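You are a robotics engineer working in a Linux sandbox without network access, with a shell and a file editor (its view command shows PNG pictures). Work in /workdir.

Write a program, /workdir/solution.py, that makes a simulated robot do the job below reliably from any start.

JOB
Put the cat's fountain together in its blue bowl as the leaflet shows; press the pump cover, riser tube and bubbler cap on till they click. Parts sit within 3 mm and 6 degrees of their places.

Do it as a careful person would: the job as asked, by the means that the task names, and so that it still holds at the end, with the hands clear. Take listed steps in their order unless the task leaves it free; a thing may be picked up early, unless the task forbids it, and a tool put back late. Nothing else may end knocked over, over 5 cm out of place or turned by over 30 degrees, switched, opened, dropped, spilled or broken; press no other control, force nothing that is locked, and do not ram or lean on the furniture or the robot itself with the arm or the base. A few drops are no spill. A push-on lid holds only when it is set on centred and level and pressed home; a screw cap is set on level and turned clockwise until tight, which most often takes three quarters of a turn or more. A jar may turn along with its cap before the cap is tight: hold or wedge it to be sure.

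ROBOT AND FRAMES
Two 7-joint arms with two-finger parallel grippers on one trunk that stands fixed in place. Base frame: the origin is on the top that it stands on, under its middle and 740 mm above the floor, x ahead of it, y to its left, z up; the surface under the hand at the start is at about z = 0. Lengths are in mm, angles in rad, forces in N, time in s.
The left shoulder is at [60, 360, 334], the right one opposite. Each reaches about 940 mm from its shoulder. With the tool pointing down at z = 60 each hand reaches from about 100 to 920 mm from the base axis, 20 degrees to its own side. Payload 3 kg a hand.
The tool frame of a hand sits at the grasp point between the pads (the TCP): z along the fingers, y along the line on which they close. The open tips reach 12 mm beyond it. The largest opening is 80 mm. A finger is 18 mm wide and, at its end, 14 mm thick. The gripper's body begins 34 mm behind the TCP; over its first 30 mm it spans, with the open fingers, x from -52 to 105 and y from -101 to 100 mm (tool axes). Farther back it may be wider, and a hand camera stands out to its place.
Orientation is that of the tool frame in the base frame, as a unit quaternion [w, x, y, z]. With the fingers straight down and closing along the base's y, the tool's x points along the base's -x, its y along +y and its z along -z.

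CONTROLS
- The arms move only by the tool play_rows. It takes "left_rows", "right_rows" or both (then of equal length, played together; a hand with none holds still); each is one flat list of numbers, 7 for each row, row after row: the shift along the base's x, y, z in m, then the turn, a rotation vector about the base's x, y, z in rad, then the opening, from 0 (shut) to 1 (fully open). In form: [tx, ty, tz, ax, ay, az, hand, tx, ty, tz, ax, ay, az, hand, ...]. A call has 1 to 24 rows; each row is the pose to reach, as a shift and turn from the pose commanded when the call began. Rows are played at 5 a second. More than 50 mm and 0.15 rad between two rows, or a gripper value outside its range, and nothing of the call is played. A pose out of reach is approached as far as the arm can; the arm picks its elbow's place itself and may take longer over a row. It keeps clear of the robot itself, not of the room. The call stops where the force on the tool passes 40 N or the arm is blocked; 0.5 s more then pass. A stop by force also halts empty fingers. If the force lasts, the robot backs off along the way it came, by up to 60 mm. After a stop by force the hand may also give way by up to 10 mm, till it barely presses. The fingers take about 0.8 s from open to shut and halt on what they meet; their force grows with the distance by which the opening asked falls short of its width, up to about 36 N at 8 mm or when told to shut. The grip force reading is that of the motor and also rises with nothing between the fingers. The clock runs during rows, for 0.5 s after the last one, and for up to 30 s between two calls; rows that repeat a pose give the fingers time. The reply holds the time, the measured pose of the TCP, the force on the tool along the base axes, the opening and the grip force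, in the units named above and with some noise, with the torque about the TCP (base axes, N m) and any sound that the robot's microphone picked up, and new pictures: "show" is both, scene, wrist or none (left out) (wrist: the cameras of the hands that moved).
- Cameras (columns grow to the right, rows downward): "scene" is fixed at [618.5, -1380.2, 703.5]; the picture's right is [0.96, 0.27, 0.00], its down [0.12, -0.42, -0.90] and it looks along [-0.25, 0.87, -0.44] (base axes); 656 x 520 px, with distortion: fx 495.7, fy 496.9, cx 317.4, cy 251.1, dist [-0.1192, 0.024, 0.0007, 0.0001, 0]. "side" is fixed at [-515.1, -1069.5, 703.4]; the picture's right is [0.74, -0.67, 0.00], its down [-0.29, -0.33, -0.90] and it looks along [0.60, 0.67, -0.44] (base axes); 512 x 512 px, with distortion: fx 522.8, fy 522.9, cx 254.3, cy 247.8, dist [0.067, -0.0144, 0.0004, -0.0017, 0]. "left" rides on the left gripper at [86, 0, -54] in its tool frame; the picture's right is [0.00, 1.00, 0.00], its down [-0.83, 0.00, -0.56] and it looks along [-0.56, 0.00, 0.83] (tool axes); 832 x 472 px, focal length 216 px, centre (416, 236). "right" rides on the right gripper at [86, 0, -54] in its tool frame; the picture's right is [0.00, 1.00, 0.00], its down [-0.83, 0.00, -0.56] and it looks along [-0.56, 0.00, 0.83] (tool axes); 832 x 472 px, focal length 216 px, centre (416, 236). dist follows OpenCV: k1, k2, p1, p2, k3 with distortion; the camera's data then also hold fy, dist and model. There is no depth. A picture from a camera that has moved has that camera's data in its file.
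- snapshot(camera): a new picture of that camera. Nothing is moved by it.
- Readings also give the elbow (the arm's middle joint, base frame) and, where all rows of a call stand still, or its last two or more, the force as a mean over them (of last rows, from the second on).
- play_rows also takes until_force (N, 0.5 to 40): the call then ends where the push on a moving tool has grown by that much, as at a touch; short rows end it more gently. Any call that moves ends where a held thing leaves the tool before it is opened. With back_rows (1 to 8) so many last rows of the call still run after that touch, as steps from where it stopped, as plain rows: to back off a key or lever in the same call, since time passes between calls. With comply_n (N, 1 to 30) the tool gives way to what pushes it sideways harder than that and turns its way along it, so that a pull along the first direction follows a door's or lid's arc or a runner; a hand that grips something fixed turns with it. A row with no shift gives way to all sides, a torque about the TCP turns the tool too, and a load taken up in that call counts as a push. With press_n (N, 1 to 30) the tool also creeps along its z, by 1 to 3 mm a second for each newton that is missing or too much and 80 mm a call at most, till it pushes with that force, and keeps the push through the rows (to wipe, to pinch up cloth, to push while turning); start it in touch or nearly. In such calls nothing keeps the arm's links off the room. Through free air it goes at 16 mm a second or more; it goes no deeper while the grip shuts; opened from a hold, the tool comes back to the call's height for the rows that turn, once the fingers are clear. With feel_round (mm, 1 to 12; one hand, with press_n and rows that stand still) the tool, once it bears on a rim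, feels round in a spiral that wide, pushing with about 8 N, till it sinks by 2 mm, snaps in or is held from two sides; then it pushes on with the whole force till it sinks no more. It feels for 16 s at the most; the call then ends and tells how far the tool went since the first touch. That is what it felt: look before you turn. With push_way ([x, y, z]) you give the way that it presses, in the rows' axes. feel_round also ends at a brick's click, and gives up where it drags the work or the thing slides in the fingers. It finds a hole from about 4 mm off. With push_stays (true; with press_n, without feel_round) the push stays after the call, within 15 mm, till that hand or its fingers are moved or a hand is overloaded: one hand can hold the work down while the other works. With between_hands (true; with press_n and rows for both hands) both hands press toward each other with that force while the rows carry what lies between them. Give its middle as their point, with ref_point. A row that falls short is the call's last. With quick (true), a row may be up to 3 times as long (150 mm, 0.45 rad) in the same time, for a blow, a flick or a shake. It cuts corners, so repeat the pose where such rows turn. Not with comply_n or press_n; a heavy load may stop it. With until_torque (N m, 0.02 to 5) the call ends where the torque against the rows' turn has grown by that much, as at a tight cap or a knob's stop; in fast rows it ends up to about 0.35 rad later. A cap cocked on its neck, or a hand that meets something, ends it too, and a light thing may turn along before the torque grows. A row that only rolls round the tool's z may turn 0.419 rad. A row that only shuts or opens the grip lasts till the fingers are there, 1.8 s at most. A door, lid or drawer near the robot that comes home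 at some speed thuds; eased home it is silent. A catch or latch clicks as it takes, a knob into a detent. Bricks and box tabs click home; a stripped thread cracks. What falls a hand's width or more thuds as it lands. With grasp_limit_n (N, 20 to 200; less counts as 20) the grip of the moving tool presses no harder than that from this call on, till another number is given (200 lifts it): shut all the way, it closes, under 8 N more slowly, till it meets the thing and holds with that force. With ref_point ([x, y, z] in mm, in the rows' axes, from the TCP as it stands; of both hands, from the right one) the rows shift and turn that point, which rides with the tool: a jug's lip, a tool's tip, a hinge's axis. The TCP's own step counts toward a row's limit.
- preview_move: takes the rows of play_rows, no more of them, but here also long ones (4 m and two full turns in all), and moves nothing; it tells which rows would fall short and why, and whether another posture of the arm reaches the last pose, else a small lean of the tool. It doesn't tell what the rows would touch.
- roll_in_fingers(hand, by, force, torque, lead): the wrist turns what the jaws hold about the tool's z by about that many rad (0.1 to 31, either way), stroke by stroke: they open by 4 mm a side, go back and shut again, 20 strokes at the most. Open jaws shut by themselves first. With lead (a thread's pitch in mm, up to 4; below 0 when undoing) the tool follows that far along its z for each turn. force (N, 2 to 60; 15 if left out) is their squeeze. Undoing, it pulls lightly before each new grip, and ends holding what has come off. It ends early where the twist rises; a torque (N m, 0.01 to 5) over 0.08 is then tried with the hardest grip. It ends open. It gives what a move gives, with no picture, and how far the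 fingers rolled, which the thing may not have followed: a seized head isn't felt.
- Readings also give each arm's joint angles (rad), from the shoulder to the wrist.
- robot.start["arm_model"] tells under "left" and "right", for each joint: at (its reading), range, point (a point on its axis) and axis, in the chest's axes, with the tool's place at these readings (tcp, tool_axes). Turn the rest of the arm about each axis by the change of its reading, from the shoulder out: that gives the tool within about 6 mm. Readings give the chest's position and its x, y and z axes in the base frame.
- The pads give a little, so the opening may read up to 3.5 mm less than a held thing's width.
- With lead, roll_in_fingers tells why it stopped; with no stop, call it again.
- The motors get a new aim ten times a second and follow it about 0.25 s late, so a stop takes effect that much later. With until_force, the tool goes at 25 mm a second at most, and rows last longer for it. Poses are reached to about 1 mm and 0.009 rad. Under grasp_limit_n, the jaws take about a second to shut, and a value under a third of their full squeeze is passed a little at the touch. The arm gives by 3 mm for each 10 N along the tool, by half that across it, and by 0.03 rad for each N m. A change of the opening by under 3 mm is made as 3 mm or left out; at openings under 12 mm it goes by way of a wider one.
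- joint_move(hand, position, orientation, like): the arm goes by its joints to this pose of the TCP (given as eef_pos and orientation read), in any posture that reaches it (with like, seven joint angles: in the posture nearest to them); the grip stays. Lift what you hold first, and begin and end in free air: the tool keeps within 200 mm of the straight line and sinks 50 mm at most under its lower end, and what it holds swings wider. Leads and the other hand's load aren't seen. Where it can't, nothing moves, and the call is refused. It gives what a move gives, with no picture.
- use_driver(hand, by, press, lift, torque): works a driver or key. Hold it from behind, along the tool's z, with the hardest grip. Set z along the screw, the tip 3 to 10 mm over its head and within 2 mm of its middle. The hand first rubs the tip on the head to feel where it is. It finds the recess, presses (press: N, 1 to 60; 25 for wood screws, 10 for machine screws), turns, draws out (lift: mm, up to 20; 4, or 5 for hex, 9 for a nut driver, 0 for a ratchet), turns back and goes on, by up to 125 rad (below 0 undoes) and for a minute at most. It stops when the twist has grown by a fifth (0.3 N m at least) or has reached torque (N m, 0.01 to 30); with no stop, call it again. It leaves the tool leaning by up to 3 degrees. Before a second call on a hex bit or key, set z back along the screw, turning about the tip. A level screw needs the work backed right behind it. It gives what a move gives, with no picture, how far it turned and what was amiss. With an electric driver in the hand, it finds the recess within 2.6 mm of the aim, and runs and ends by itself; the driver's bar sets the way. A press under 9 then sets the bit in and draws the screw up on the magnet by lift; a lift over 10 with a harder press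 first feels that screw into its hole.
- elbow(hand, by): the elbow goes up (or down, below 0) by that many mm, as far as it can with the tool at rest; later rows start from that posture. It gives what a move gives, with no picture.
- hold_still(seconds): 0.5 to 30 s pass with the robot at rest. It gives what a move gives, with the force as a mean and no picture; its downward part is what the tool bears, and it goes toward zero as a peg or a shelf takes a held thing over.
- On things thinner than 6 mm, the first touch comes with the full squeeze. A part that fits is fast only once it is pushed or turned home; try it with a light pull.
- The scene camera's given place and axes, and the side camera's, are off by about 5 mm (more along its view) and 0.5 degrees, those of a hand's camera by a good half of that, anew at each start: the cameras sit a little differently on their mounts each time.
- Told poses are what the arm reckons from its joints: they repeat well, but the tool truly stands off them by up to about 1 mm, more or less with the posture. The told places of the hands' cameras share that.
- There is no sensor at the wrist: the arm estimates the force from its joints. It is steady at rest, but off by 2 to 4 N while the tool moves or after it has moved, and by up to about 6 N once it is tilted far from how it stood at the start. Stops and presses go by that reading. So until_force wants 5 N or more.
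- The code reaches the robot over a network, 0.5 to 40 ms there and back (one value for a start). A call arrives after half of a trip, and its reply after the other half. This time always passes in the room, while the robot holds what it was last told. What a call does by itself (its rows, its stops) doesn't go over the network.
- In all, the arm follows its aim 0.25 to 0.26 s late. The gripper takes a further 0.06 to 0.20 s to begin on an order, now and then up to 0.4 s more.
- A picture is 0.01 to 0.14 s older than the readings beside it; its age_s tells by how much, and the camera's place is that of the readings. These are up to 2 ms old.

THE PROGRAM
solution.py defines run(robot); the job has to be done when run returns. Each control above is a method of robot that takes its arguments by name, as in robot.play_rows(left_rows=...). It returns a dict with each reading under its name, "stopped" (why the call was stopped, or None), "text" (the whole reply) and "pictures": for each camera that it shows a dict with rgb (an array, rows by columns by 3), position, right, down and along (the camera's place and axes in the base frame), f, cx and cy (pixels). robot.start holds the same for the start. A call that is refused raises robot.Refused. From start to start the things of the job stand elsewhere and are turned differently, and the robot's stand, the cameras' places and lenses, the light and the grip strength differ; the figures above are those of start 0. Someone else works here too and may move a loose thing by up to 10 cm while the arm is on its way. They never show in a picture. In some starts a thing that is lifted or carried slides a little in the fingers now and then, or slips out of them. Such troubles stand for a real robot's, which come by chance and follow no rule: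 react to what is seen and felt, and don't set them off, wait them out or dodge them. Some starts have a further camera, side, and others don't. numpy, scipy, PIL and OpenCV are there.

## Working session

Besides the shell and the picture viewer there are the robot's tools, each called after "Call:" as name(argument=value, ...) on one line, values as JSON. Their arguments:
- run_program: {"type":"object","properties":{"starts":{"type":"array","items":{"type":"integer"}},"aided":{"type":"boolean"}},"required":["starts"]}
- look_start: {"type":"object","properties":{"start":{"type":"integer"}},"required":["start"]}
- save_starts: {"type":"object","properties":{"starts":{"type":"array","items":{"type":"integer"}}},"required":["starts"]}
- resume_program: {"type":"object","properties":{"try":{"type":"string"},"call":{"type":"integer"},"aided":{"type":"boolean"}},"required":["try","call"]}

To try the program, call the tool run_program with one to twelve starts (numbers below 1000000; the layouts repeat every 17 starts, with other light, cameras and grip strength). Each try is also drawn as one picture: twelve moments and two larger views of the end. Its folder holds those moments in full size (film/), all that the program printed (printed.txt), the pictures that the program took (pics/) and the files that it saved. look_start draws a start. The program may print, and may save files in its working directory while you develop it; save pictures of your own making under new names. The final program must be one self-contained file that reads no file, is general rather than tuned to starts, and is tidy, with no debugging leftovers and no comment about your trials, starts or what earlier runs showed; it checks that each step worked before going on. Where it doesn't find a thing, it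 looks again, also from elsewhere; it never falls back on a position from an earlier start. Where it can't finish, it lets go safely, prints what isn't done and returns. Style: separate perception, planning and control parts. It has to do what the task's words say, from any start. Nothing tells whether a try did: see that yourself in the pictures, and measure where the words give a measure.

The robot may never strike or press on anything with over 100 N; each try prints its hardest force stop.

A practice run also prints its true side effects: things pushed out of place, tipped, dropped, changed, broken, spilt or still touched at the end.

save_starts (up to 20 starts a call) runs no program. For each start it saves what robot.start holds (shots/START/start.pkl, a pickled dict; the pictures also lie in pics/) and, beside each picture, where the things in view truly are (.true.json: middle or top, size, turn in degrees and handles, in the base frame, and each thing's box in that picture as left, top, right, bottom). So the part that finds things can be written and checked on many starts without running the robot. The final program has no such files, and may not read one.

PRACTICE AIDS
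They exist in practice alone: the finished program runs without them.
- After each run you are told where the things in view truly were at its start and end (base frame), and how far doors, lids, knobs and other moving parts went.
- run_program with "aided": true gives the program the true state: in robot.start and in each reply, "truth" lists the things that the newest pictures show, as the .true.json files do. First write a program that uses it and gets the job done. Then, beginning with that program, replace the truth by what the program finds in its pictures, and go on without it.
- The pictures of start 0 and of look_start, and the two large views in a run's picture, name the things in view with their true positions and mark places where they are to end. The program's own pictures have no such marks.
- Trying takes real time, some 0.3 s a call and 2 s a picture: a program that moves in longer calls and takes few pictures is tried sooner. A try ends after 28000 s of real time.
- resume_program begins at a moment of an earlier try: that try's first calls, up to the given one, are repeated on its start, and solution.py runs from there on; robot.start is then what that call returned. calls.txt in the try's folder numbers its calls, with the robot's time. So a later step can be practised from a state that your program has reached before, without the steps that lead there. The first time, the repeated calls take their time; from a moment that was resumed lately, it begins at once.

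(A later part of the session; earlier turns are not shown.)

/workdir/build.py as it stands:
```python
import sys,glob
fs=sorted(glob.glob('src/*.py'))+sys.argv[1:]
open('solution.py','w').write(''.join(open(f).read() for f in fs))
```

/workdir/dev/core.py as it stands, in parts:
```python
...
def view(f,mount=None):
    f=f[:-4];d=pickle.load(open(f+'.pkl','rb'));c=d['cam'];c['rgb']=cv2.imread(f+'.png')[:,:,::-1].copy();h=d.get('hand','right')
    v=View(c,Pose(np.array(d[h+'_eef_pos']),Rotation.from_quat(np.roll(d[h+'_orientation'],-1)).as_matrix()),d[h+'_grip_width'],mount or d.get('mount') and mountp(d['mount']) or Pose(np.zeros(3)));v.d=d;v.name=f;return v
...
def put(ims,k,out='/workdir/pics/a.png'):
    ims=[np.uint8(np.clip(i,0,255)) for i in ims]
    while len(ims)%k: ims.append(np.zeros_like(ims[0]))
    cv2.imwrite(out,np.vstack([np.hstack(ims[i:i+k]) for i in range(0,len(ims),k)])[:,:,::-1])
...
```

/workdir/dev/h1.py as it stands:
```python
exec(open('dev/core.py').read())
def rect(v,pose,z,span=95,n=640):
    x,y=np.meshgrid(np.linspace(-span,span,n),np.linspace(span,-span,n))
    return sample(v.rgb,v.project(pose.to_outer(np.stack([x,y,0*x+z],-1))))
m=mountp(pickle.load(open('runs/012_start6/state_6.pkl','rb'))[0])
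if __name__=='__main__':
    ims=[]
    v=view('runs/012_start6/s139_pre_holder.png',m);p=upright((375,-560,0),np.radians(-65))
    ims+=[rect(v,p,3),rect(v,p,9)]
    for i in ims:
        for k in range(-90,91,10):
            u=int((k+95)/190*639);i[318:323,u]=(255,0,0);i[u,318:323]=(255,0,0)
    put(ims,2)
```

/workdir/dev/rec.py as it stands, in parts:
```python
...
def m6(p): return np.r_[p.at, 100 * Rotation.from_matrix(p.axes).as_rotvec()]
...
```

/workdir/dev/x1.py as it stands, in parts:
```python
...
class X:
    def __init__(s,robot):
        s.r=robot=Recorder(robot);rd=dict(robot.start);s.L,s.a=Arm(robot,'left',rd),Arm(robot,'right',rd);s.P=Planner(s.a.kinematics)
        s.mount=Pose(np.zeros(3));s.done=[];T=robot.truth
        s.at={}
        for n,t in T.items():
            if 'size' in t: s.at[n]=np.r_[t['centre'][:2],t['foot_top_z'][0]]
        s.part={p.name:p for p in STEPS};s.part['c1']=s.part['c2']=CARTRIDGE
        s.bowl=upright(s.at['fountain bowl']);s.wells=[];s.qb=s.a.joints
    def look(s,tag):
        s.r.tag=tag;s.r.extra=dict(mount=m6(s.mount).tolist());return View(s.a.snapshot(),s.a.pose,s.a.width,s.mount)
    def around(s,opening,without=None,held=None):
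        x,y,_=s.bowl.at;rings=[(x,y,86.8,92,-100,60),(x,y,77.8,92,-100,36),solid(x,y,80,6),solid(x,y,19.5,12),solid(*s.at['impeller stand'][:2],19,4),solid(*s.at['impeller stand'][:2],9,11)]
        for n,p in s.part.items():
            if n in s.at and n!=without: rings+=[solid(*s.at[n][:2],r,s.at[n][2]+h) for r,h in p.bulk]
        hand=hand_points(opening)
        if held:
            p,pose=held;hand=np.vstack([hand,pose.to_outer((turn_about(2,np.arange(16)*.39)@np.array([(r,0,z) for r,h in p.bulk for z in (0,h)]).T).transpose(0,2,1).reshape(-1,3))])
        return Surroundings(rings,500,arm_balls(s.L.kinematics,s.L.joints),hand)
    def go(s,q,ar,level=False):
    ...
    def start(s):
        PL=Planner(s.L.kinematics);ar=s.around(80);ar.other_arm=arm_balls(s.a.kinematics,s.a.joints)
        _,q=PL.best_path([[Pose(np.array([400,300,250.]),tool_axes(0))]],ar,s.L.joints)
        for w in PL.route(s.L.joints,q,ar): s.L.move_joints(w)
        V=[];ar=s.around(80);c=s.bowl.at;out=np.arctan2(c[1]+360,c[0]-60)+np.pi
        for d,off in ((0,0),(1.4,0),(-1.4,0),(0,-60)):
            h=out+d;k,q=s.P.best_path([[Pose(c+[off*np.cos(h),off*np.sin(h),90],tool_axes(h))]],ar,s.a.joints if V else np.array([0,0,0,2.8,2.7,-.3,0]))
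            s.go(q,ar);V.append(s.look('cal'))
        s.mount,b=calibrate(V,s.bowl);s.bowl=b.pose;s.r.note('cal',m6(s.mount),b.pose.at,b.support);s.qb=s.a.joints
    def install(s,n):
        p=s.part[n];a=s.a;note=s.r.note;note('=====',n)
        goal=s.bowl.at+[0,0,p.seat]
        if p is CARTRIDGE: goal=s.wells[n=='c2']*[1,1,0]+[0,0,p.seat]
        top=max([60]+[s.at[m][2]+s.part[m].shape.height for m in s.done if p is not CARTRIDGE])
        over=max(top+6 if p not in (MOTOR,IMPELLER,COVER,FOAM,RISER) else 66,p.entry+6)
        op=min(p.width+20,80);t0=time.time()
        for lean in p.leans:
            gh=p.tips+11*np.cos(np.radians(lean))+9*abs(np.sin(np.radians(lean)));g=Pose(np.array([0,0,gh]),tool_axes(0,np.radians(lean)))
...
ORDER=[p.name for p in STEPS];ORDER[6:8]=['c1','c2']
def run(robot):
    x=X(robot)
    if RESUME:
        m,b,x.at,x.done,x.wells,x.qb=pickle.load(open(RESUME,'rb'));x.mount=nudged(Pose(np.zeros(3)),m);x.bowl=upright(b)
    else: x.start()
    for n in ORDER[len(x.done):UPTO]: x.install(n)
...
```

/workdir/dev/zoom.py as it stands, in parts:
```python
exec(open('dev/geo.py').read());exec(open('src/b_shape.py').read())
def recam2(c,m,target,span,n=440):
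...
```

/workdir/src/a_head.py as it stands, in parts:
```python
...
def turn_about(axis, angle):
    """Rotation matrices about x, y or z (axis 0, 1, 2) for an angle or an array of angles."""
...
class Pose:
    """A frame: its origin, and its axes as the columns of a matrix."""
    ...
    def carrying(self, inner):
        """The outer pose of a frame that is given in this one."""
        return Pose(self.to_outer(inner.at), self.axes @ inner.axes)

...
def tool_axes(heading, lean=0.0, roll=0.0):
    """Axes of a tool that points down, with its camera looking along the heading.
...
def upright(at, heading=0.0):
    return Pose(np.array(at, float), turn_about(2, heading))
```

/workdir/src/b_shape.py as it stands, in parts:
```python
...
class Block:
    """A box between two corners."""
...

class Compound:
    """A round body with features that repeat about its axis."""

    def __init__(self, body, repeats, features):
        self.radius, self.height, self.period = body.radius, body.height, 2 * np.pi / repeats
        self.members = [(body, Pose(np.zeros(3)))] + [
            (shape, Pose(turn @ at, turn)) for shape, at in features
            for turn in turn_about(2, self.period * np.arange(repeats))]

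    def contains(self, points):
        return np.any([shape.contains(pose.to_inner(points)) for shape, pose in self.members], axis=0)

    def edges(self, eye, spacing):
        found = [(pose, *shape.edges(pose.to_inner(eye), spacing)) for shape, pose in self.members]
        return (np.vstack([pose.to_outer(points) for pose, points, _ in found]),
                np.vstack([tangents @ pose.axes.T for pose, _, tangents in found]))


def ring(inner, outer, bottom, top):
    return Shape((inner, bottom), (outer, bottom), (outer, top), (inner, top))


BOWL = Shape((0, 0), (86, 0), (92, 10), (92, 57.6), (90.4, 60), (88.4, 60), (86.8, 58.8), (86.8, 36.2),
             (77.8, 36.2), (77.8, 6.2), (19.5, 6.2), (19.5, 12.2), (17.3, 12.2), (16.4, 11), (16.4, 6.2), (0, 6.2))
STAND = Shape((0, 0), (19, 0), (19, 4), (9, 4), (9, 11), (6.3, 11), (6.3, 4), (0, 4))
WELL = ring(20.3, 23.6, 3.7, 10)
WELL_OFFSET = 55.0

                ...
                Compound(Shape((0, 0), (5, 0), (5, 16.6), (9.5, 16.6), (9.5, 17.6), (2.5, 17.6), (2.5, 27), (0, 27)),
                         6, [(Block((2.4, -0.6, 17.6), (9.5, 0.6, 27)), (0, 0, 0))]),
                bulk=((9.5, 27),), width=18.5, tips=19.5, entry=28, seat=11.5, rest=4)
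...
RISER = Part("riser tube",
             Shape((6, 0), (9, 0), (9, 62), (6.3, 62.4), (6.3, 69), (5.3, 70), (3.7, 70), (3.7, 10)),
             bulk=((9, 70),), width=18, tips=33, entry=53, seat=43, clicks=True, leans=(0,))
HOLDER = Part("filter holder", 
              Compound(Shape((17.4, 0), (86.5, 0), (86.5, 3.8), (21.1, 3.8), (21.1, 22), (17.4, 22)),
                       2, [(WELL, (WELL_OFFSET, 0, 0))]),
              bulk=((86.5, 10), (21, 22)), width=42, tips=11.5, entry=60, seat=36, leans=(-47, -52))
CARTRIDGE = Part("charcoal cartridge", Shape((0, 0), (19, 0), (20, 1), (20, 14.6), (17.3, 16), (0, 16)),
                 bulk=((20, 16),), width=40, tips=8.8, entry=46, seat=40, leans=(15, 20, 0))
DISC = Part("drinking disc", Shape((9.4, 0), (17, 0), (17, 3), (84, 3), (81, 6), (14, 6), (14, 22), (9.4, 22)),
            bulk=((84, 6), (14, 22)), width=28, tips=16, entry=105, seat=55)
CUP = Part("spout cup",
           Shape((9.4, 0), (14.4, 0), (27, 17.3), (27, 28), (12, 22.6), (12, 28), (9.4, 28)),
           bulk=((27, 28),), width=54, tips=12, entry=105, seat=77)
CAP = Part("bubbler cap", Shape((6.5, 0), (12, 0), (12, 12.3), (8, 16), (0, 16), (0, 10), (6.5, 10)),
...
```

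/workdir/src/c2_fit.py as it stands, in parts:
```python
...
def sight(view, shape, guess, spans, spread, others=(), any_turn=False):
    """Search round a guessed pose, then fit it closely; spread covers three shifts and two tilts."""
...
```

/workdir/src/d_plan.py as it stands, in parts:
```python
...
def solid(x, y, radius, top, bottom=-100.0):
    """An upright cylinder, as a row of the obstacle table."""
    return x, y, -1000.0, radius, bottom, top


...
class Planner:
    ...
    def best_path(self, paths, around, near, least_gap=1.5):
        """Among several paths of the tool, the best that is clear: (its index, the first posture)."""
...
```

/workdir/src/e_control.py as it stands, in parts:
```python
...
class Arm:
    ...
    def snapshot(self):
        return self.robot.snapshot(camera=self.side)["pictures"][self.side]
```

View /workdir/pics/a.png

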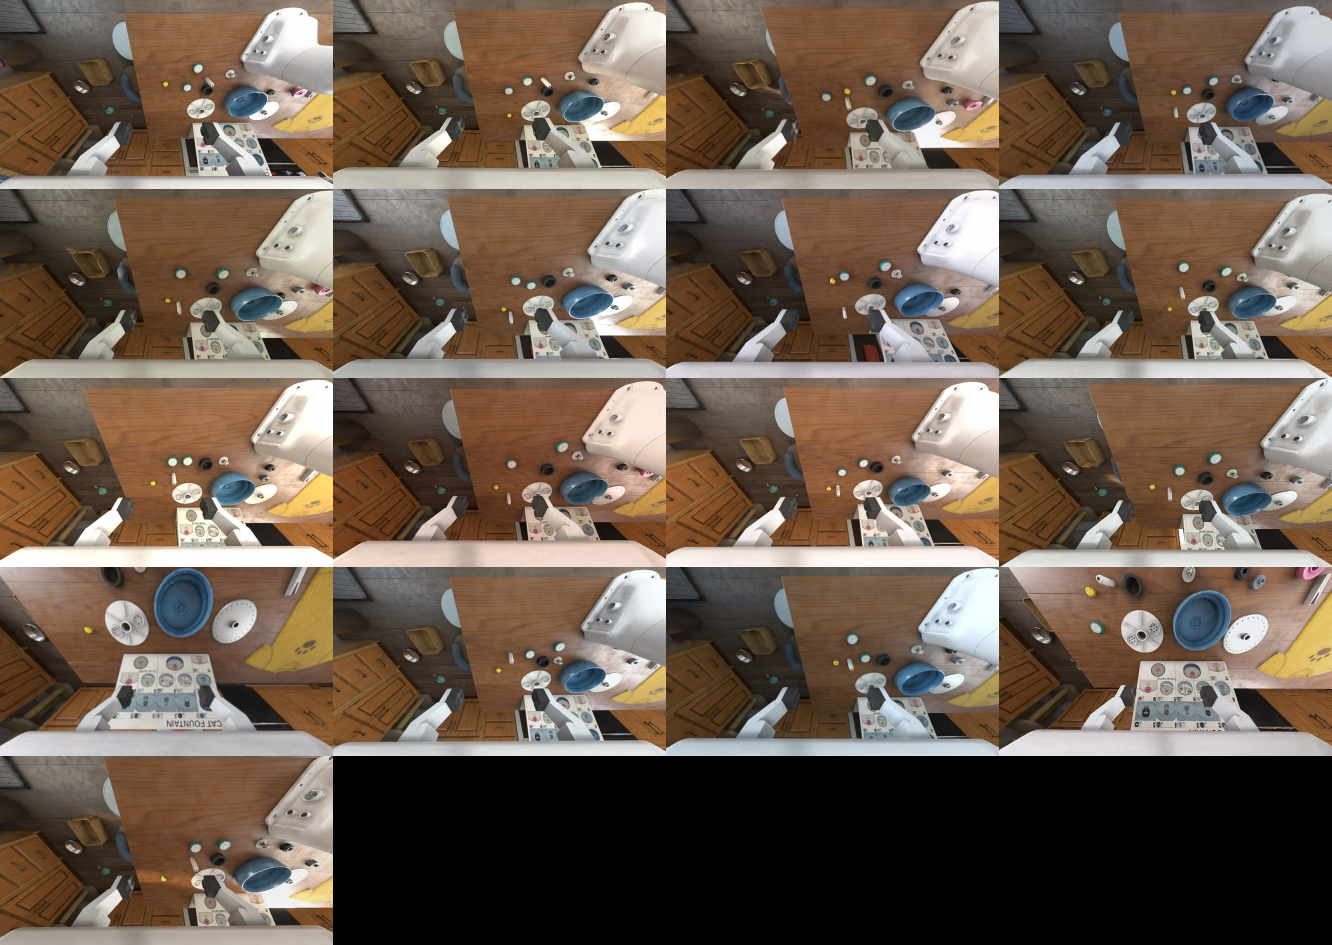

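```bash
cd /workdir && python3 - <<'E'
s=open('src/b_shape.py').read()
s=s.replace('''class Compound:''','''class Holes:
    """Small round holes in a level face."""

    def __init__(self, radius, centres):
        self.radius, self.centres = radius, np.array(centres, float)

    def contains(self, points):
        return np.zeros(points.shape[:-1], bool)

    def edges(self, eye, spacing):
        turns = turn_about(2, np.linspace(0, 2 * np.pi, int(np.clip(9 * self.radius / spacing, 4, 12)), endpoint=False))
        points = self.centres[:, None] + turns @ (self.radius, 0, 0)
        return points.reshape(-1, 3), np.tile(turns[:, :, 1], (len(self.centres), 1))


class Compound:''')
s=s.replace('''        self.members = [(body, Pose(np.zeros(3)))] + [
            (shape, Pose(turn @ at, turn)) for shape, at in features
            for turn in turn_about(2, self.period * np.arange(repeats))]''','''        self.members = [(body, upright((0, 0, 0)))] + [
            (shape, upright((0, 0, 0), self.period * k).carrying(pose))
            for shape, pose in features for k in range(repeats)]''')
s=s.replace("(9.5, 0.6, 27)), (0, 0, 0))]),","(9.5, 0.6, 27)), upright((0, 0, 0)))]),")
s=s.replace('''WELL = ring(20.3, 23.6, 3.7, 10)
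WELL_OFFSET = 55.0''','''WELL = ring(20.6, 24, 3, 9.5)
WELL_HOLES = Holes(2.7, [(0, 0, 3), *(turn_about(2, np.arange(6) * np.pi / 3) @ (12, 0, 3))])
WELL_AT = upright((55, 0, 0))
RIB = Block((34, -1.2, 3), (85.5, 1.2, 6))''')
s=s.replace('''(86.5, 3.8), (21.1, 3.8), (21.1, 22), (17.4, 22)),
                       2, [(WELL, (WELL_OFFSET, 0, 0))]),''','''(86.5, 3), (21.1, 3), (21.1, 22), (17.4, 22)),
                       2, [(WELL, WELL_AT), (WELL_HOLES, WELL_AT),
                           (RIB, upright((0, 0, 0), np.pi / 3)), (RIB, upright((0, 0, 0), -np.pi / 3))]),''')
s=s.replace("entry=46, seat=40","entry=46, seat=39").replace("entry=105, seat=55","entry=113, seat=54").replace("entry=105, seat=77","entry=113, seat=76")
open('src/b_shape.py','w').write(s)
x=open('dev/x1.py').read()
x=x[:x.index("    def install")]
x=x.replace('''        V=[];ar=s.around(80);c=''','''        ar=s.around(80);ar.rings=[solid(300,-400,700,90)]
        for cx,cy in ((160,-660),(300,-720),(300,-420),(300,-120),(160,-80)):
            out=np.arctan2(cy+360,cx-60);ps=[]
            for h in out*.5+np.radians([0,20,-20,40,-40]):
                A=tool_axes(h,np.radians(-34));ps.append([Pose(np.array([cx,cy,280.])-A@[86,0,-54],A)])
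            k,q=s.P.best_path(ps,ar,s.a.joints);s.go(q,ar);s.look('survey')
        V=[];ar=s.around(80);c=''')
x=x.replace("        for n,t in T.items():","        robot.snapshot(camera='scene');robot.snapshot(camera='left')\n        for n,t in T.items():").replace("        robot.snapshot(camera='scene');robot.snapshot(camera='left')\n","")
x=x.replace("x,y,_=s.bowl.at;","x,y,_=s.bowl.at;s.at.setdefault('impeller stand',np.zeros(3));")
x+='''
def run(robot):
    x=X(robot);x.start();pickle.dump((m6(x.mount),x.bowl.at,x.r.truth),open('state.pkl','wb'))
'''
open('dev/x2.py','w').write(x)
E
python3 build.py dev/rec.py dev/x2.py; python3 - <<'E'
exec(open('dev/h1.py').read().split("if __name__")[0])
for f,at,h in (('runs/012_start6/s139_pre_holder.png',(375,-560,0),-65),('runs/012_start6/s155_after_holder.png',(312,-348,36),-90),('runs/014_start6/s016_over_c1.png',(312,-348,36),-90),('runs/014_start6/s038_over_c2.png',(312,-348,36),-90)):
    v=view(f,m);t=time.time();o=[(BOWL,upright((311,-349,0))),(RISER.shape,upright((311,-349,43)))] if at[2] else []
    k=sight(v,HOLDER.shape,upright(at,0.3),(3,3,0),(2,2,.3,0,0),o,True);print(k.pose.at,np.degrees(np.arctan2(k.pose.axes[1,0],k.pose.axes[0,0])),k.support,k.count,time.time()-t)
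E
```

```text
[ 375.05 -559.71   -0.39] 115.02442955249477 0.6994319558143616 1307 2.5405030250549316
[ 311.35 -347.96   35.66] 90.46491568286969 0.6970842480659485 1120 3.3922553062438965
[ 310.49 -347.66   35.72] 90.17533050740226 0.44085803627967834 776 3.5171916484832764
[ 311.45 -348.     35.82] 90.87020083198232 0.45644184947013855 1463 4.792398452758789
```

Call:
run_program(starts=[102,104,106,110,111,113,114,118], aided=true)

```text
start 102: the program ran to its end; ended at 31 s after 23 calls; force stops 0; side effects: none; picture: runs/015_start102/film.png
truly, at the start (base frame, mm): fountain bowl middle [295.0, -346.0, 30.0], turned -91.0 degrees; pump motor middle [240.0, -209.0, 11.0], turned -78.0 degrees; impeller middle [137.0, -472.0, 18.0], turned -126.0 degrees; foam sleeve middle [225.0, -563.0, 13.0], turned -90.0 degrees; filter holder middle [375.0, -560.0, 11.0], turned -65.0 degrees; charcoal cartridge middle [109.0, -635.0, 8.0], turned -129.0 degrees; charcoal cartridge middle [209.0, -671.0, 8.0], turned -80.0 degrees; drinking disc middle [393.0, -149.0, 11.0], turned -91.0 degrees; spout cup middle [235.0, -74.0, 14.0], turned -115.0 degrees; pump cover middle [119.0, -163.0, 15.0], turned -65.0 degrees; riser tube middle [167.0, -575.0, 35.0], turned -64.0 degrees; bubbler cap middle [191.0, -785.0, 8.0], turned -108.0 degrees; fountain leaflet middle [605.0, -379.0, 133.0], turned -90.0 degrees; impeller stand middle [137.0, -472.0, 6.0], turned -126.0 degrees
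truly, at the end (base frame, mm): fountain bowl middle [295.0, -346.0, 30.0], turned -91.0 degrees; pump motor middle [240.0, -209.0, 11.0], turned -78.0 degrees; impeller middle [137.0, -472.0, 18.0], turned -126.0 degrees; foam sleeve middle [225.0, -563.0, 13.0], turned -90.0 degrees; filter holder middle [375.0, -560.0, 11.0], turned -65.0 degrees; charcoal cartridge middle [109.0, -635.0, 8.0], turned -129.0 degrees; charcoal cartridge middle [209.0, -671.0, 8.0], turned -80.0 degrees; drinking disc middle [393.0, -149.0, 11.0], turned -91.0 degrees; spout cup middle [235.0, -74.0, 14.0], turned -115.0 degrees; pump cover middle [119.0, -163.0, 15.0], turned -65.0 degrees; riser tube middle [167.0, -575.0, 35.0], turned -64.0 degrees; bubbler cap middle [191.0, -785.0, 8.0], turned -108.0 degrees; fountain leaflet middle [605.0, -379.0, 133.0], turned -90.0 degrees; yellow t-shirt middle [416.0, 261.0, 2.0], its own corners (two of the hem, then the upper outer ends) [[166.0, 398.0, 2.0], [207.0, 67.0, 2.0], [561.0, 24.0, 3.0], [499.0, 525.0, 3.0]], the middle of its top edge [617.0, 285.0, 2.0], 100% lying open; impeller stand middle [137.0, -472.0, 6.0], turned -126.0 degrees; white clothespin middle [235.0, 15.0, 8.0], turned 14.0 degrees

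start 104: the program ran to its end; ended at 29 s after 23 calls; force stops 0; side effects: none; picture: runs/015_start104/film.png
truly, at the start (base frame, mm): fountain bowl middle [315.0, -393.0, 30.0], turned -88.0 degrees; pump motor middle [181.0, -273.0, 11.0], turned -121.0 degrees; impeller middle [155.0, -458.0, 18.0], turned -99.0 degrees; foam sleeve middle [184.0, -546.0, 13.0], turned -89.0 degrees; filter holder middle [375.0, -610.0, 11.0], turned -65.0 degrees; charcoal cartridge middle [134.0, -624.0, 8.0], turned -85.0 degrees; charcoal cartridge middle [216.0, -806.0, 8.0], turned -73.0 degrees; drinking disc middle [396.0, -162.0, 11.0], turned -95.0 degrees; spout cup middle [254.0, -111.0, 14.0], turned -111.0 degrees; pump cover middle [250.0, -196.0, 15.0], turned -86.0 degrees; riser tube middle [232.0, -709.0, 35.0], turned -71.0 degrees; bubbler cap middle [186.0, -713.0, 8.0], turned -102.0 degrees; impeller stand middle [155.0, -458.0, 6.0], turned -99.0 degrees; fountain leaflet middle [604.0, -450.0, 133.0], turned -90.0 degrees
truly, at the end (base frame, mm): fountain bowl middle [315.0, -393.0, 30.0], turned -88.0 degrees; pump motor middle [181.0, -273.0, 11.0], turned -121.0 degrees; impeller middle [155.0, -458.0, 18.0], turned -99.0 degrees; foam sleeve middle [184.0, -546.0, 13.0], turned -89.0 degrees; filter holder middle [375.0, -610.0, 11.0], turned -65.0 degrees; charcoal cartridge middle [134.0, -624.0, 8.0], turned -85.0 degrees; charcoal cartridge middle [216.0, -806.0, 8.0], turned -73.0 degrees; drinking disc middle [396.0, -162.0, 11.0], turned -95.0 degrees; spout cup middle [254.0, -111.0, 14.0], turned -111.0 degrees; pump cover middle [250.0, -196.0, 15.0], turned -86.0 degrees; riser tube middle [232.0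, -709.0, 35.0], turned -71.0 degrees; bubbler cap middle [186.0, -713.0, 8.0], turned -102.0 degrees; fountain leaflet middle [604.0, -450.0, 133.0], turned -90.0 degrees; impeller stand middle [155.0, -458.0, 6.0], turned -99.0 degrees; yellow t-shirt middle [416.0, 211.0, 2.0], its own corners (two of the hem, then the upper outer ends) [[166.0, 348.0, 2.0], [207.0, 17.0, 2.0], [561.0, -26.0, 3.0], [499.0, 475.0, 3.0]], the middle of its top edge [617.0, 235.0, 2.0], 100% lying open; folded blue t-shirt middle [448.0, 622.0, 31.0], turned -89.0 degrees

start 106: the program ran to its end; ended at 30 s after 23 calls; force stops 0; side effects: none; picture: runs/015_start106/film.png
truly, at the start (base frame, mm): fountain bowl middle [310.0, -350.0, 30.0], turned -90.0 degrees; pump motor middle [269.0, -221.0, 11.0], turned -97.0 degrees; impeller middle [143.0, -429.0, 18.0], turned -124.0 degrees; foam sleeve middle [222.0, -570.0, 13.0], turned -95.0 degrees; filter holder middle [375.0, -560.0, 11.0], turned -65.0 degrees; charcoal cartridge middle [149.0, -549.0, 8.0], turned -73.0 degrees; charcoal cartridge middle [148.0, -724.0, 8.0], turned -120.0 degrees; drinking disc middle [392.0, -137.0, 11.0], turned -86.0 degrees; spout cup middle [220.0, -71.0, 14.0], turned -93.0 degrees; pump cover middle [233.0, -164.0, 15.0], turned -102.0 degrees; riser tube middle [328.0, -719.0, 35.0], turned -89.0 degrees; bubbler cap middle [303.0, -775.0, 8.0], turned -75.0 degrees; fountain leaflet middle [604.0, -414.0, 133.0], turned -90.0 degrees; impeller stand middle [143.0, -429.0, 6.0], turned -124.0 degrees; white clothespin middle [235.0, 15.0, 8.0], turned 14.0 degrees
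truly, at the end (base frame, mm): fountain bowl middle [310.0, -350.0, 30.0], turned -90.0 degrees; pump motor middle [269.0, -221.0, 11.0], turned -97.0 degrees; impeller middle [143.0, -429.0, 18.0], turned -124.0 degrees; foam sleeve middle [222.0, -570.0, 13.0], turned -95.0 degrees; filter holder middle [375.0, -560.0, 11.0], turned -65.0 degrees; charcoal cartridge middle [149.0, -549.0, 8.0], turned -73.0 degrees; charcoal cartridge middle [148.0, -724.0, 8.0], turned -120.0 degrees; drinking disc middle [392.0, -137.0, 11.0], turned -86.0 degrees; spout cup middle [220.0, -71.0, 14.0], turned -93.0 degrees; pump cover middle [233.0, -164.0, 15.0], turned -102.0 degrees; riser tube middle [328.0, -719.0, 35.0], turned -89.0 degrees; bubbler cap middle [303.0, -775.0, 8.0], turned -75.0 degrees; fountain leaflet middle [604.0, -414.0, 133.0], turned -90.0 degrees; yellow t-shirt middle [416.0, 261.0, 2.0], its own corners (two of the hem, then the upper outer ends) [[166.0, 398.0, 2.0], [207.0, 67.0, 2.0], [561.0, 24.0, 3.0], [499.0, 525.0, 3.0]], the middle of its top edge [617.0, 285.0, 2.0], 100% lying open; impeller stand middle [143.0, -429.0, 6.0], turned -124.0 degrees; white clothespin middle [235.0, 15.0, 8.0], turned 14.0 degrees

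start 110: the program ran to its end; ended at 27 s after 22 calls; force stops 0; side effects: none; picture: runs/015_start110/film.png
truly, at the start (base frame, mm): fountain bowl middle [310.0, -450.0, 30.0], turned -90.0 degrees; pump motor middle [192.0, -302.0, 11.0], turned -80.0 degrees; impeller middle [157.0, -527.0, 18.0], turned -101.0 degrees; foam sleeve middle [170.0, -605.0, 13.0], turned -74.0 degrees; filter holder middle [375.0, -660.0, 11.0], turned -65.0 degrees; charcoal cartridge middle [158.0, -754.0, 8.0], turned -113.0 degrees; charcoal cartridge middle [154.0, -688.0, 8.0], turned -93.0 degrees; drinking disc middle [381.0, -233.0, 11.0], turned -88.0 degrees; spout cup middle [106.0, -207.0, 14.0], turned -96.0 degrees; pump cover middle [251.0, -292.0, 15.0], turned -63.0 degrees; riser tube middle [234.0, -746.0, 35.0], turned -58.0 degrees; bubbler cap middle [283.0, -852.0, 8.0], turned -98.0 degrees; impeller stand middle [157.0, -527.0, 6.0], turned -101.0 degrees; yellow t-shirt middle [416.0, 161.0, 2.0], its own corners (two of the hem, then the upper outer ends) [[166.0, 298.0, 2.0], [207.0, -33.0, 2.0], [561.0, -76.0, 3.0], [499.0, 425.0, 3.0]], the middle of its top edge [617.0, 185.0, 2.0], 100% lying open
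truly, at the end (base frame, mm): fountain bowl middle [310.0, -450.0, 30.0], turned -90.0 degrees; pump motor middle [192.0, -302.0, 11.0], turned -80.0 degrees; impeller middle [157.0, -527.0, 18.0], turned -101.0 degrees; foam sleeve middle [170.0, -605.0, 13.0], turned -74.0 degrees; filter holder middle [375.0, -660.0, 11.0], turned -65.0 degrees; charcoal cartridge middle [158.0, -754.0, 8.0], turned -113.0 degrees; charcoal cartridge middle [154.0, -688.0, 8.0], turned -93.0 degrees; drinking disc middle [381.0, -233.0, 11.0], turned -88.0 degrees; spout cup middle [106.0, -207.0, 14.0], turned -96.0 degrees; pump cover middle [251.0, -292.0, 15.0], turned -63.0 degrees; riser tube middle [234.0, -746.0, 35.0], turned -58.0 degrees; bubbler cap middle [283.0, -852.0, 8.0], turned -98.0 degrees; fountain leaflet middle [604.0, -500.0, 133.0], turned -90.0 degrees; impeller stand middle [157.0, -527.0, 6.0], turned -101.0 degrees; yellow t-shirt middle [416.0, 161.0, 2.0], its own corners (two of the hem, then the upper outer ends) [[166.0, 298.0, 2.0], [207.0, -33.0, 2.0], [561.0, -76.0, 3.0], [499.0, 425.0, 3.0]], the middle of its top edge [617.0, 185.0, 2.0], 100% lying open; folded blue t-shirt middle [448.0, 572.0, 31.0], turned -89.0 degrees

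start 111: the program ran to its end; ended at 33 s after 23 calls; force stops 0; side effects: none; picture: runs/015_start111/film.png
truly, at the start (base frame, mm): fountain bowl middle [310.0, -350.0, 30.0], turned -90.0 degrees; pump motor middle [191.0, -205.0, 11.0], turned -91.0 degrees; impeller middle [134.0, -442.0, 18.0], turned -120.0 degrees; foam sleeve middle [201.0, -554.0, 13.0], turned -92.0 degrees; filter holder middle [375.0, -560.0, 11.0], turned -65.0 degrees; charcoal cartridge middle [94.0, -526.0, 8.0], turned -88.0 degrees; charcoal cartridge middle [172.0, -724.0, 8.0], turned -78.0 degrees; drinking disc middle [398.0, -126.0, 11.0], turned -91.0 degrees; spout cup middle [206.0, -83.0, 14.0], turned -106.0 degrees; pump cover middle [132.0, -228.0, 15.0], turned -78.0 degrees; riser tube middle [382.0, -728.0, 35.0], turned -85.0 degrees; bubbler cap middle [319.0, -799.0, 8.0], turned -90.0 degrees
truly, at the end (base frame, mm): fountain bowl middle [310.0, -350.0, 30.0], turned -90.0 degrees; pump motor middle [191.0, -205.0, 11.0], turned -91.0 degrees; impeller middle [134.0, -442.0, 18.0], turned -120.0 degrees; foam sleeve middle [201.0, -554.0, 13.0], turned -92.0 degrees; filter holder middle [375.0, -560.0, 11.0], turned -65.0 degrees; charcoal cartridge middle [94.0, -526.0, 8.0], turned -88.0 degrees; charcoal cartridge middle [172.0, -724.0, 8.0], turned -78.0 degrees; drinking disc middle [398.0, -126.0, 11.0], turned -91.0 degrees; spout cup middle [206.0, -83.0, 14.0], turned -106.0 degrees; pump cover middle [132.0, -228.0, 15.0], turned -78.0 degrees; riser tube middle [382.0, -728.0, 35.0], turned -85.0 degrees; bubbler cap middle [319.0, -799.0, 8.0], turned -90.0 degrees; fountain leaflet middle [604.0, -400.0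, 133.0], turned -90.0 degrees; yellow t-shirt middle [416.0, 261.0, 2.0], its own corners (two of the hem, then the upper outer ends) [[166.0, 398.0, 2.0], [207.0, 67.0, 2.0], [561.0, 24.0, 3.0], [499.0, 525.0, 3.0]], the middle of its top edge [617.0, 285.0, 2.0], 100% lying open; impeller stand middle [134.0, -442.0, 6.0], turned -120.0 degrees; white clothespin middle [235.0, 15.0, 8.0], turned 14.0 degrees

start 113: the program ran to its end; ended at 29 s after 23 calls; force stops 0; side effects: none; picture: runs/015_start113/film.png
truly, at the start (base frame, mm): fountain bowl middle [334.0, -395.0, 30.0], turned -87.0 degrees; pump motor middle [198.0, -351.0, 11.0], turned -105.0 degrees; impeller middle [189.0, -500.0, 18.0], turned -75.0 degrees; foam sleeve middle [211.0, -607.0, 13.0], turned -69.0 degrees; filter holder middle [375.0, -610.0, 11.0], turned -65.0 degrees; charcoal cartridge middle [118.0, -597.0, 8.0], turned -73.0 degrees; charcoal cartridge middle [173.0, -723.0, 8.0], turned -81.0 degrees; drinking disc middle [379.0, -168.0, 11.0], turned -98.0 degrees; spout cup middle [140.0, -215.0, 14.0], turned -54.0 degrees; pump cover middle [223.0, -204.0, 15.0], turned -63.0 degrees; riser tube middle [285.0, -761.0, 35.0], turned -67.0 degrees; bubbler cap middle [264.0, -843.0, 8.0], turned -94.0 degrees; impeller stand middle [189.0, -500.0, 6.0], turned -75.0 degrees
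truly, at the end (base frame, mm): fountain bowl middle [334.0, -395.0, 30.0], turned -87.0 degrees; pump motor middle [198.0, -351.0, 11.0], turned -105.0 degrees; impeller middle [189.0, -500.0, 18.0], turned -75.0 degrees; foam sleeve middle [211.0, -607.0, 13.0], turned -69.0 degrees; filter holder middle [375.0, -610.0, 11.0], turned -65.0 degrees; charcoal cartridge middle [118.0, -597.0, 8.0], turned -73.0 degrees; charcoal cartridge middle [173.0, -723.0, 8.0], turned -81.0 degrees; drinking disc middle [379.0, -168.0, 11.0], turned -98.0 degrees; spout cup middle [140.0, -215.0, 14.0], turned -54.0 degrees; pump cover middle [223.0, -204.0, 15.0], turned -63.0 degrees; riser tube middle [285.0, -761.0, 35.0], turned -67.0 degrees; bubbler cap middle [264.0, -843.0, 8.0], turned -94.0 degrees; fountain leaflet middle [605.0, -460.0, 133.0], turned -91.0 degrees; impeller stand middle [189.0, -500.0, 6.0], turned -75.0 degrees; yellow t-shirt middle [416.0, 211.0, 2.0], its own corners (two of the hem, then the upper outer ends) [[166.0, 348.0, 2.0], [207.0, 17.0, 2.0], [561.0, -26.0, 3.0], [499.0, 475.0, 3.0]], the middle of its top edge [617.0, 235.0, 2.0], 100% lying open; folded blue t-shirt middle [448.0, 622.0, 31.0], turned -89.0 degrees

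start 114: the program ran to its end; ended at 29 s after 23 calls; force stops 0; side effects: none; picture: runs/015_start114/film.png
truly, at the start (base frame, mm): fountain bowl middle [312.0, -346.0, 30.0], turned -89.0 degrees; pump motor middle [179.0, -295.0, 11.0], turned -69.0 degrees; impeller middle [197.0, -480.0, 18.0], turned -86.0 degrees; foam sleeve middle [225.0, -563.0, 13.0], turned -90.0 degrees; filter holder middle [375.0, -560.0, 11.0], turned -65.0 degrees; charcoal cartridge middle [143.0, -654.0, 8.0], turned -121.0 degrees; charcoal cartridge middle [175.0, -751.0, 8.0], turned -65.0 degrees; drinking disc middle [367.0, -126.0, 11.0], turned -91.0 degrees; spout cup middle [136.0, -82.0, 14.0], turned -105.0 degrees; pump cover middle [175.0, -227.0, 15.0], turned -98.0 degrees; riser tube middle [168.0, -581.0, 35.0], turned -80.0 degrees; bubbler cap middle [390.0, -725.0, 8.0], turned -87.0 degrees; impeller stand middle [197.0, -480.0, 6.0], turned -86.0 degrees; yellow t-shirt middle [416.0, 261.0, 2.0], its own corners (two of the hem, then the upper outer ends) [[166.0, 398.0, 2.0], [207.0, 67.0, 2.0], [561.0, 24.0, 3.0], [499.0, 525.0, 3.0]], the middle of its top edge [617.0, 285.0, 2.0], 100% lying open; fountain leaflet middle [604.0, -400.0, 133.0], turned -90.0 degrees
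truly, at the end (base frame, mm): fountain bowl middle [312.0, -346.0, 30.0], turned -89.0 degrees; pump motor middle [179.0, -295.0, 11.0], turned -69.0 degrees; impeller middle [197.0, -480.0, 18.0], turned -86.0 degrees; foam sleeve middle [225.0, -563.0, 13.0], turned -90.0 degrees; filter holder middle [375.0, -560.0, 11.0], turned -65.0 degrees; charcoal cartridge middle [143.0, -654.0, 8.0], turned -121.0 degrees; charcoal cartridge middle [175.0, -751.0, 8.0], turned -65.0 degrees; drinking disc middle [367.0, -126.0, 11.0], turned -91.0 degrees; spout cup middle [136.0, -82.0, 14.0], turned -105.0 degrees; pump cover middle [175.0, -227.0, 15.0], turned -98.0 degrees; riser tube middle [168.0, -581.0, 35.0], turned -80.0 degrees; bubbler cap middle [390.0, -725.0, 8.0], turned -87.0 degrees; fountain leaflet middle [604.0, -400.0, 133.0], turned -90.0 degrees; impeller stand middle [197.0, -480.0, 6.0], turned -86.0 degrees; yellow t-shirt middle [416.0, 261.0, 2.0], its own corners (two of the hem, then the upper outer ends) [[166.0, 398.0, 2.0], [207.0, 67.0, 2.0], [561.0, 24.0, 3.0], [499.0, 525.0, 3.0]], the middle of its top edge [617.0, 285.0, 2.0], 100% lying open; white clothespin middle [235.0, 15.0, 8.0], turned 14.0 degrees

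start 118: the program ran to its end; ended at 31 s after 23 calls; force stops 0; side effects: none; picture: runs/015_start118/film.png
truly, at the start (base frame, mm): fountain bowl middle [310.0, -350.0, 30.0], turned -90.0 degrees; pump motor middle [167.0, -311.0, 11.0], turned -119.0 degrees; impeller middle [152.0, -414.0, 18.0], turned -108.0 degrees; foam sleeve middle [225.0, -563.0, 13.0], turned -90.0 degrees; filter holder middle [375.0, -560.0, 11.0], turned -65.0 degrees; charcoal cartridge middle [155.0, -561.0, 8.0], turned -111.0 degrees; charcoal cartridge middle [166.0, -668.0, 8.0], turned -111.0 degrees; drinking disc middle [375.0, -140.0, 11.0], turned -91.0 degrees; spout cup middle [147.0, -149.0, 14.0], turned -73.0 degrees; pump cover middle [253.0, -128.0, 15.0], turned -90.0 degrees; riser tube middle [229.0, -669.0, 35.0], turned -112.0 degrees; bubbler cap middle [358.0, -793.0, 8.0], turned -118.0 degrees; impeller stand middle [152.0, -414.0, 6.0], turned -108.0 degrees
truly, at the end (base frame, mm): fountain bowl middle [310.0, -350.0, 30.0], turned -90.0 degrees; pump motor middle [167.0, -311.0, 11.0], turned -119.0 degrees; impeller middle [152.0, -414.0, 18.0], turned -108.0 degrees; foam sleeve middle [225.0, -563.0, 13.0], turned -90.0 degrees; filter holder middle [375.0, -560.0, 11.0], turned -65.0 degrees; charcoal cartridge middle [155.0, -561.0, 8.0], turned -111.0 degrees; charcoal cartridge middle [166.0, -668.0, 8.0], turned -111.0 degrees; drinking disc middle [375.0, -140.0, 11.0], turned -91.0 degrees; spout cup middle [147.0, -149.0, 14.0], turned -73.0 degrees; pump cover middle [253.0, -128.0, 15.0], turned -90.0 degrees; riser tube middle [229.0, -669.0, 35.0], turned -112.0 degrees; bubbler cap middle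 [358.0, -793.0, 8.0], turned -118.0 degrees; fountain leaflet middle [604.0, -400.0, 133.0], turned -90.0 degrees; impeller stand middle [152.0, -414.0, 6.0], turned -108.0 degrees; yellow t-shirt middle [416.0, 261.0, 2.0], its own corners (two of the hem, then the upper outer ends) [[166.0, 398.0, 2.0], [207.0, 67.0, 2.0], [561.0, 24.0, 3.0], [499.0, 525.0, 3.0]], the middle of its top edge [617.0, 285.0, 2.0], 100% lying open; white clothespin middle [235.0, 15.0, 8.0], turned 14.0 degrees
```

```bash
cd /workdir
grep -h -e '# cal' -e REFUSED runs/015*/log.txt; python3 - <<'E'
exec(open('dev/core.py').read())
ims=[]
for s in (102,111):
    for f in sorted(glob.glob(f'runs/015_start{s}/s*survey.png'))[1:4]: ims.append(cv2.imread(f)[:,:,::-1])
put([ims[i] for i in (0,3,1,4,2,5)],2)
E
```

```text
   # cal [ 0.2   0.99  0.17  0.02 -0.06  0.04] [ 295.12 -345.64    0.  ] 0.675433337688446
   # cal [ 1.93  1.32 -2.37  0.5   0.69  0.15] [ 314.62 -394.05    0.  ] 0.6867706179618835
   # cal [-1.03  4.12 -5.37 -0.15  0.12 -0.82] [ 309.41 -350.56    0.  ] 0.6064547300338745
   # cal [ 0.67 -1.76  1.3   0.1   0.09  0.05] [ 308.11 -450.25    0.  ] 0.6906812191009521
   # cal [-0.95 -0.31 -0.51  0.15 -0.33  0.38] [ 309.55 -350.2     0.  ] 0.6814728379249573
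   # cal [ 0.54 -0.65 -2.21 -0.04  0.06 -0.19] [ 334.07 -395.48    0.  ] 0.6787168383598328
   # cal [-0.11 -2.12  1.35  0.06 -0.28 -0.22] [ 311.17 -345.9     0.  ] 0.7074822187423706
   # cal [ 0.79  1.71 -8.31 -0.29  0.07 -0.22] [ 309.8  -350.36    0.  ] 0.6015899181365967
```

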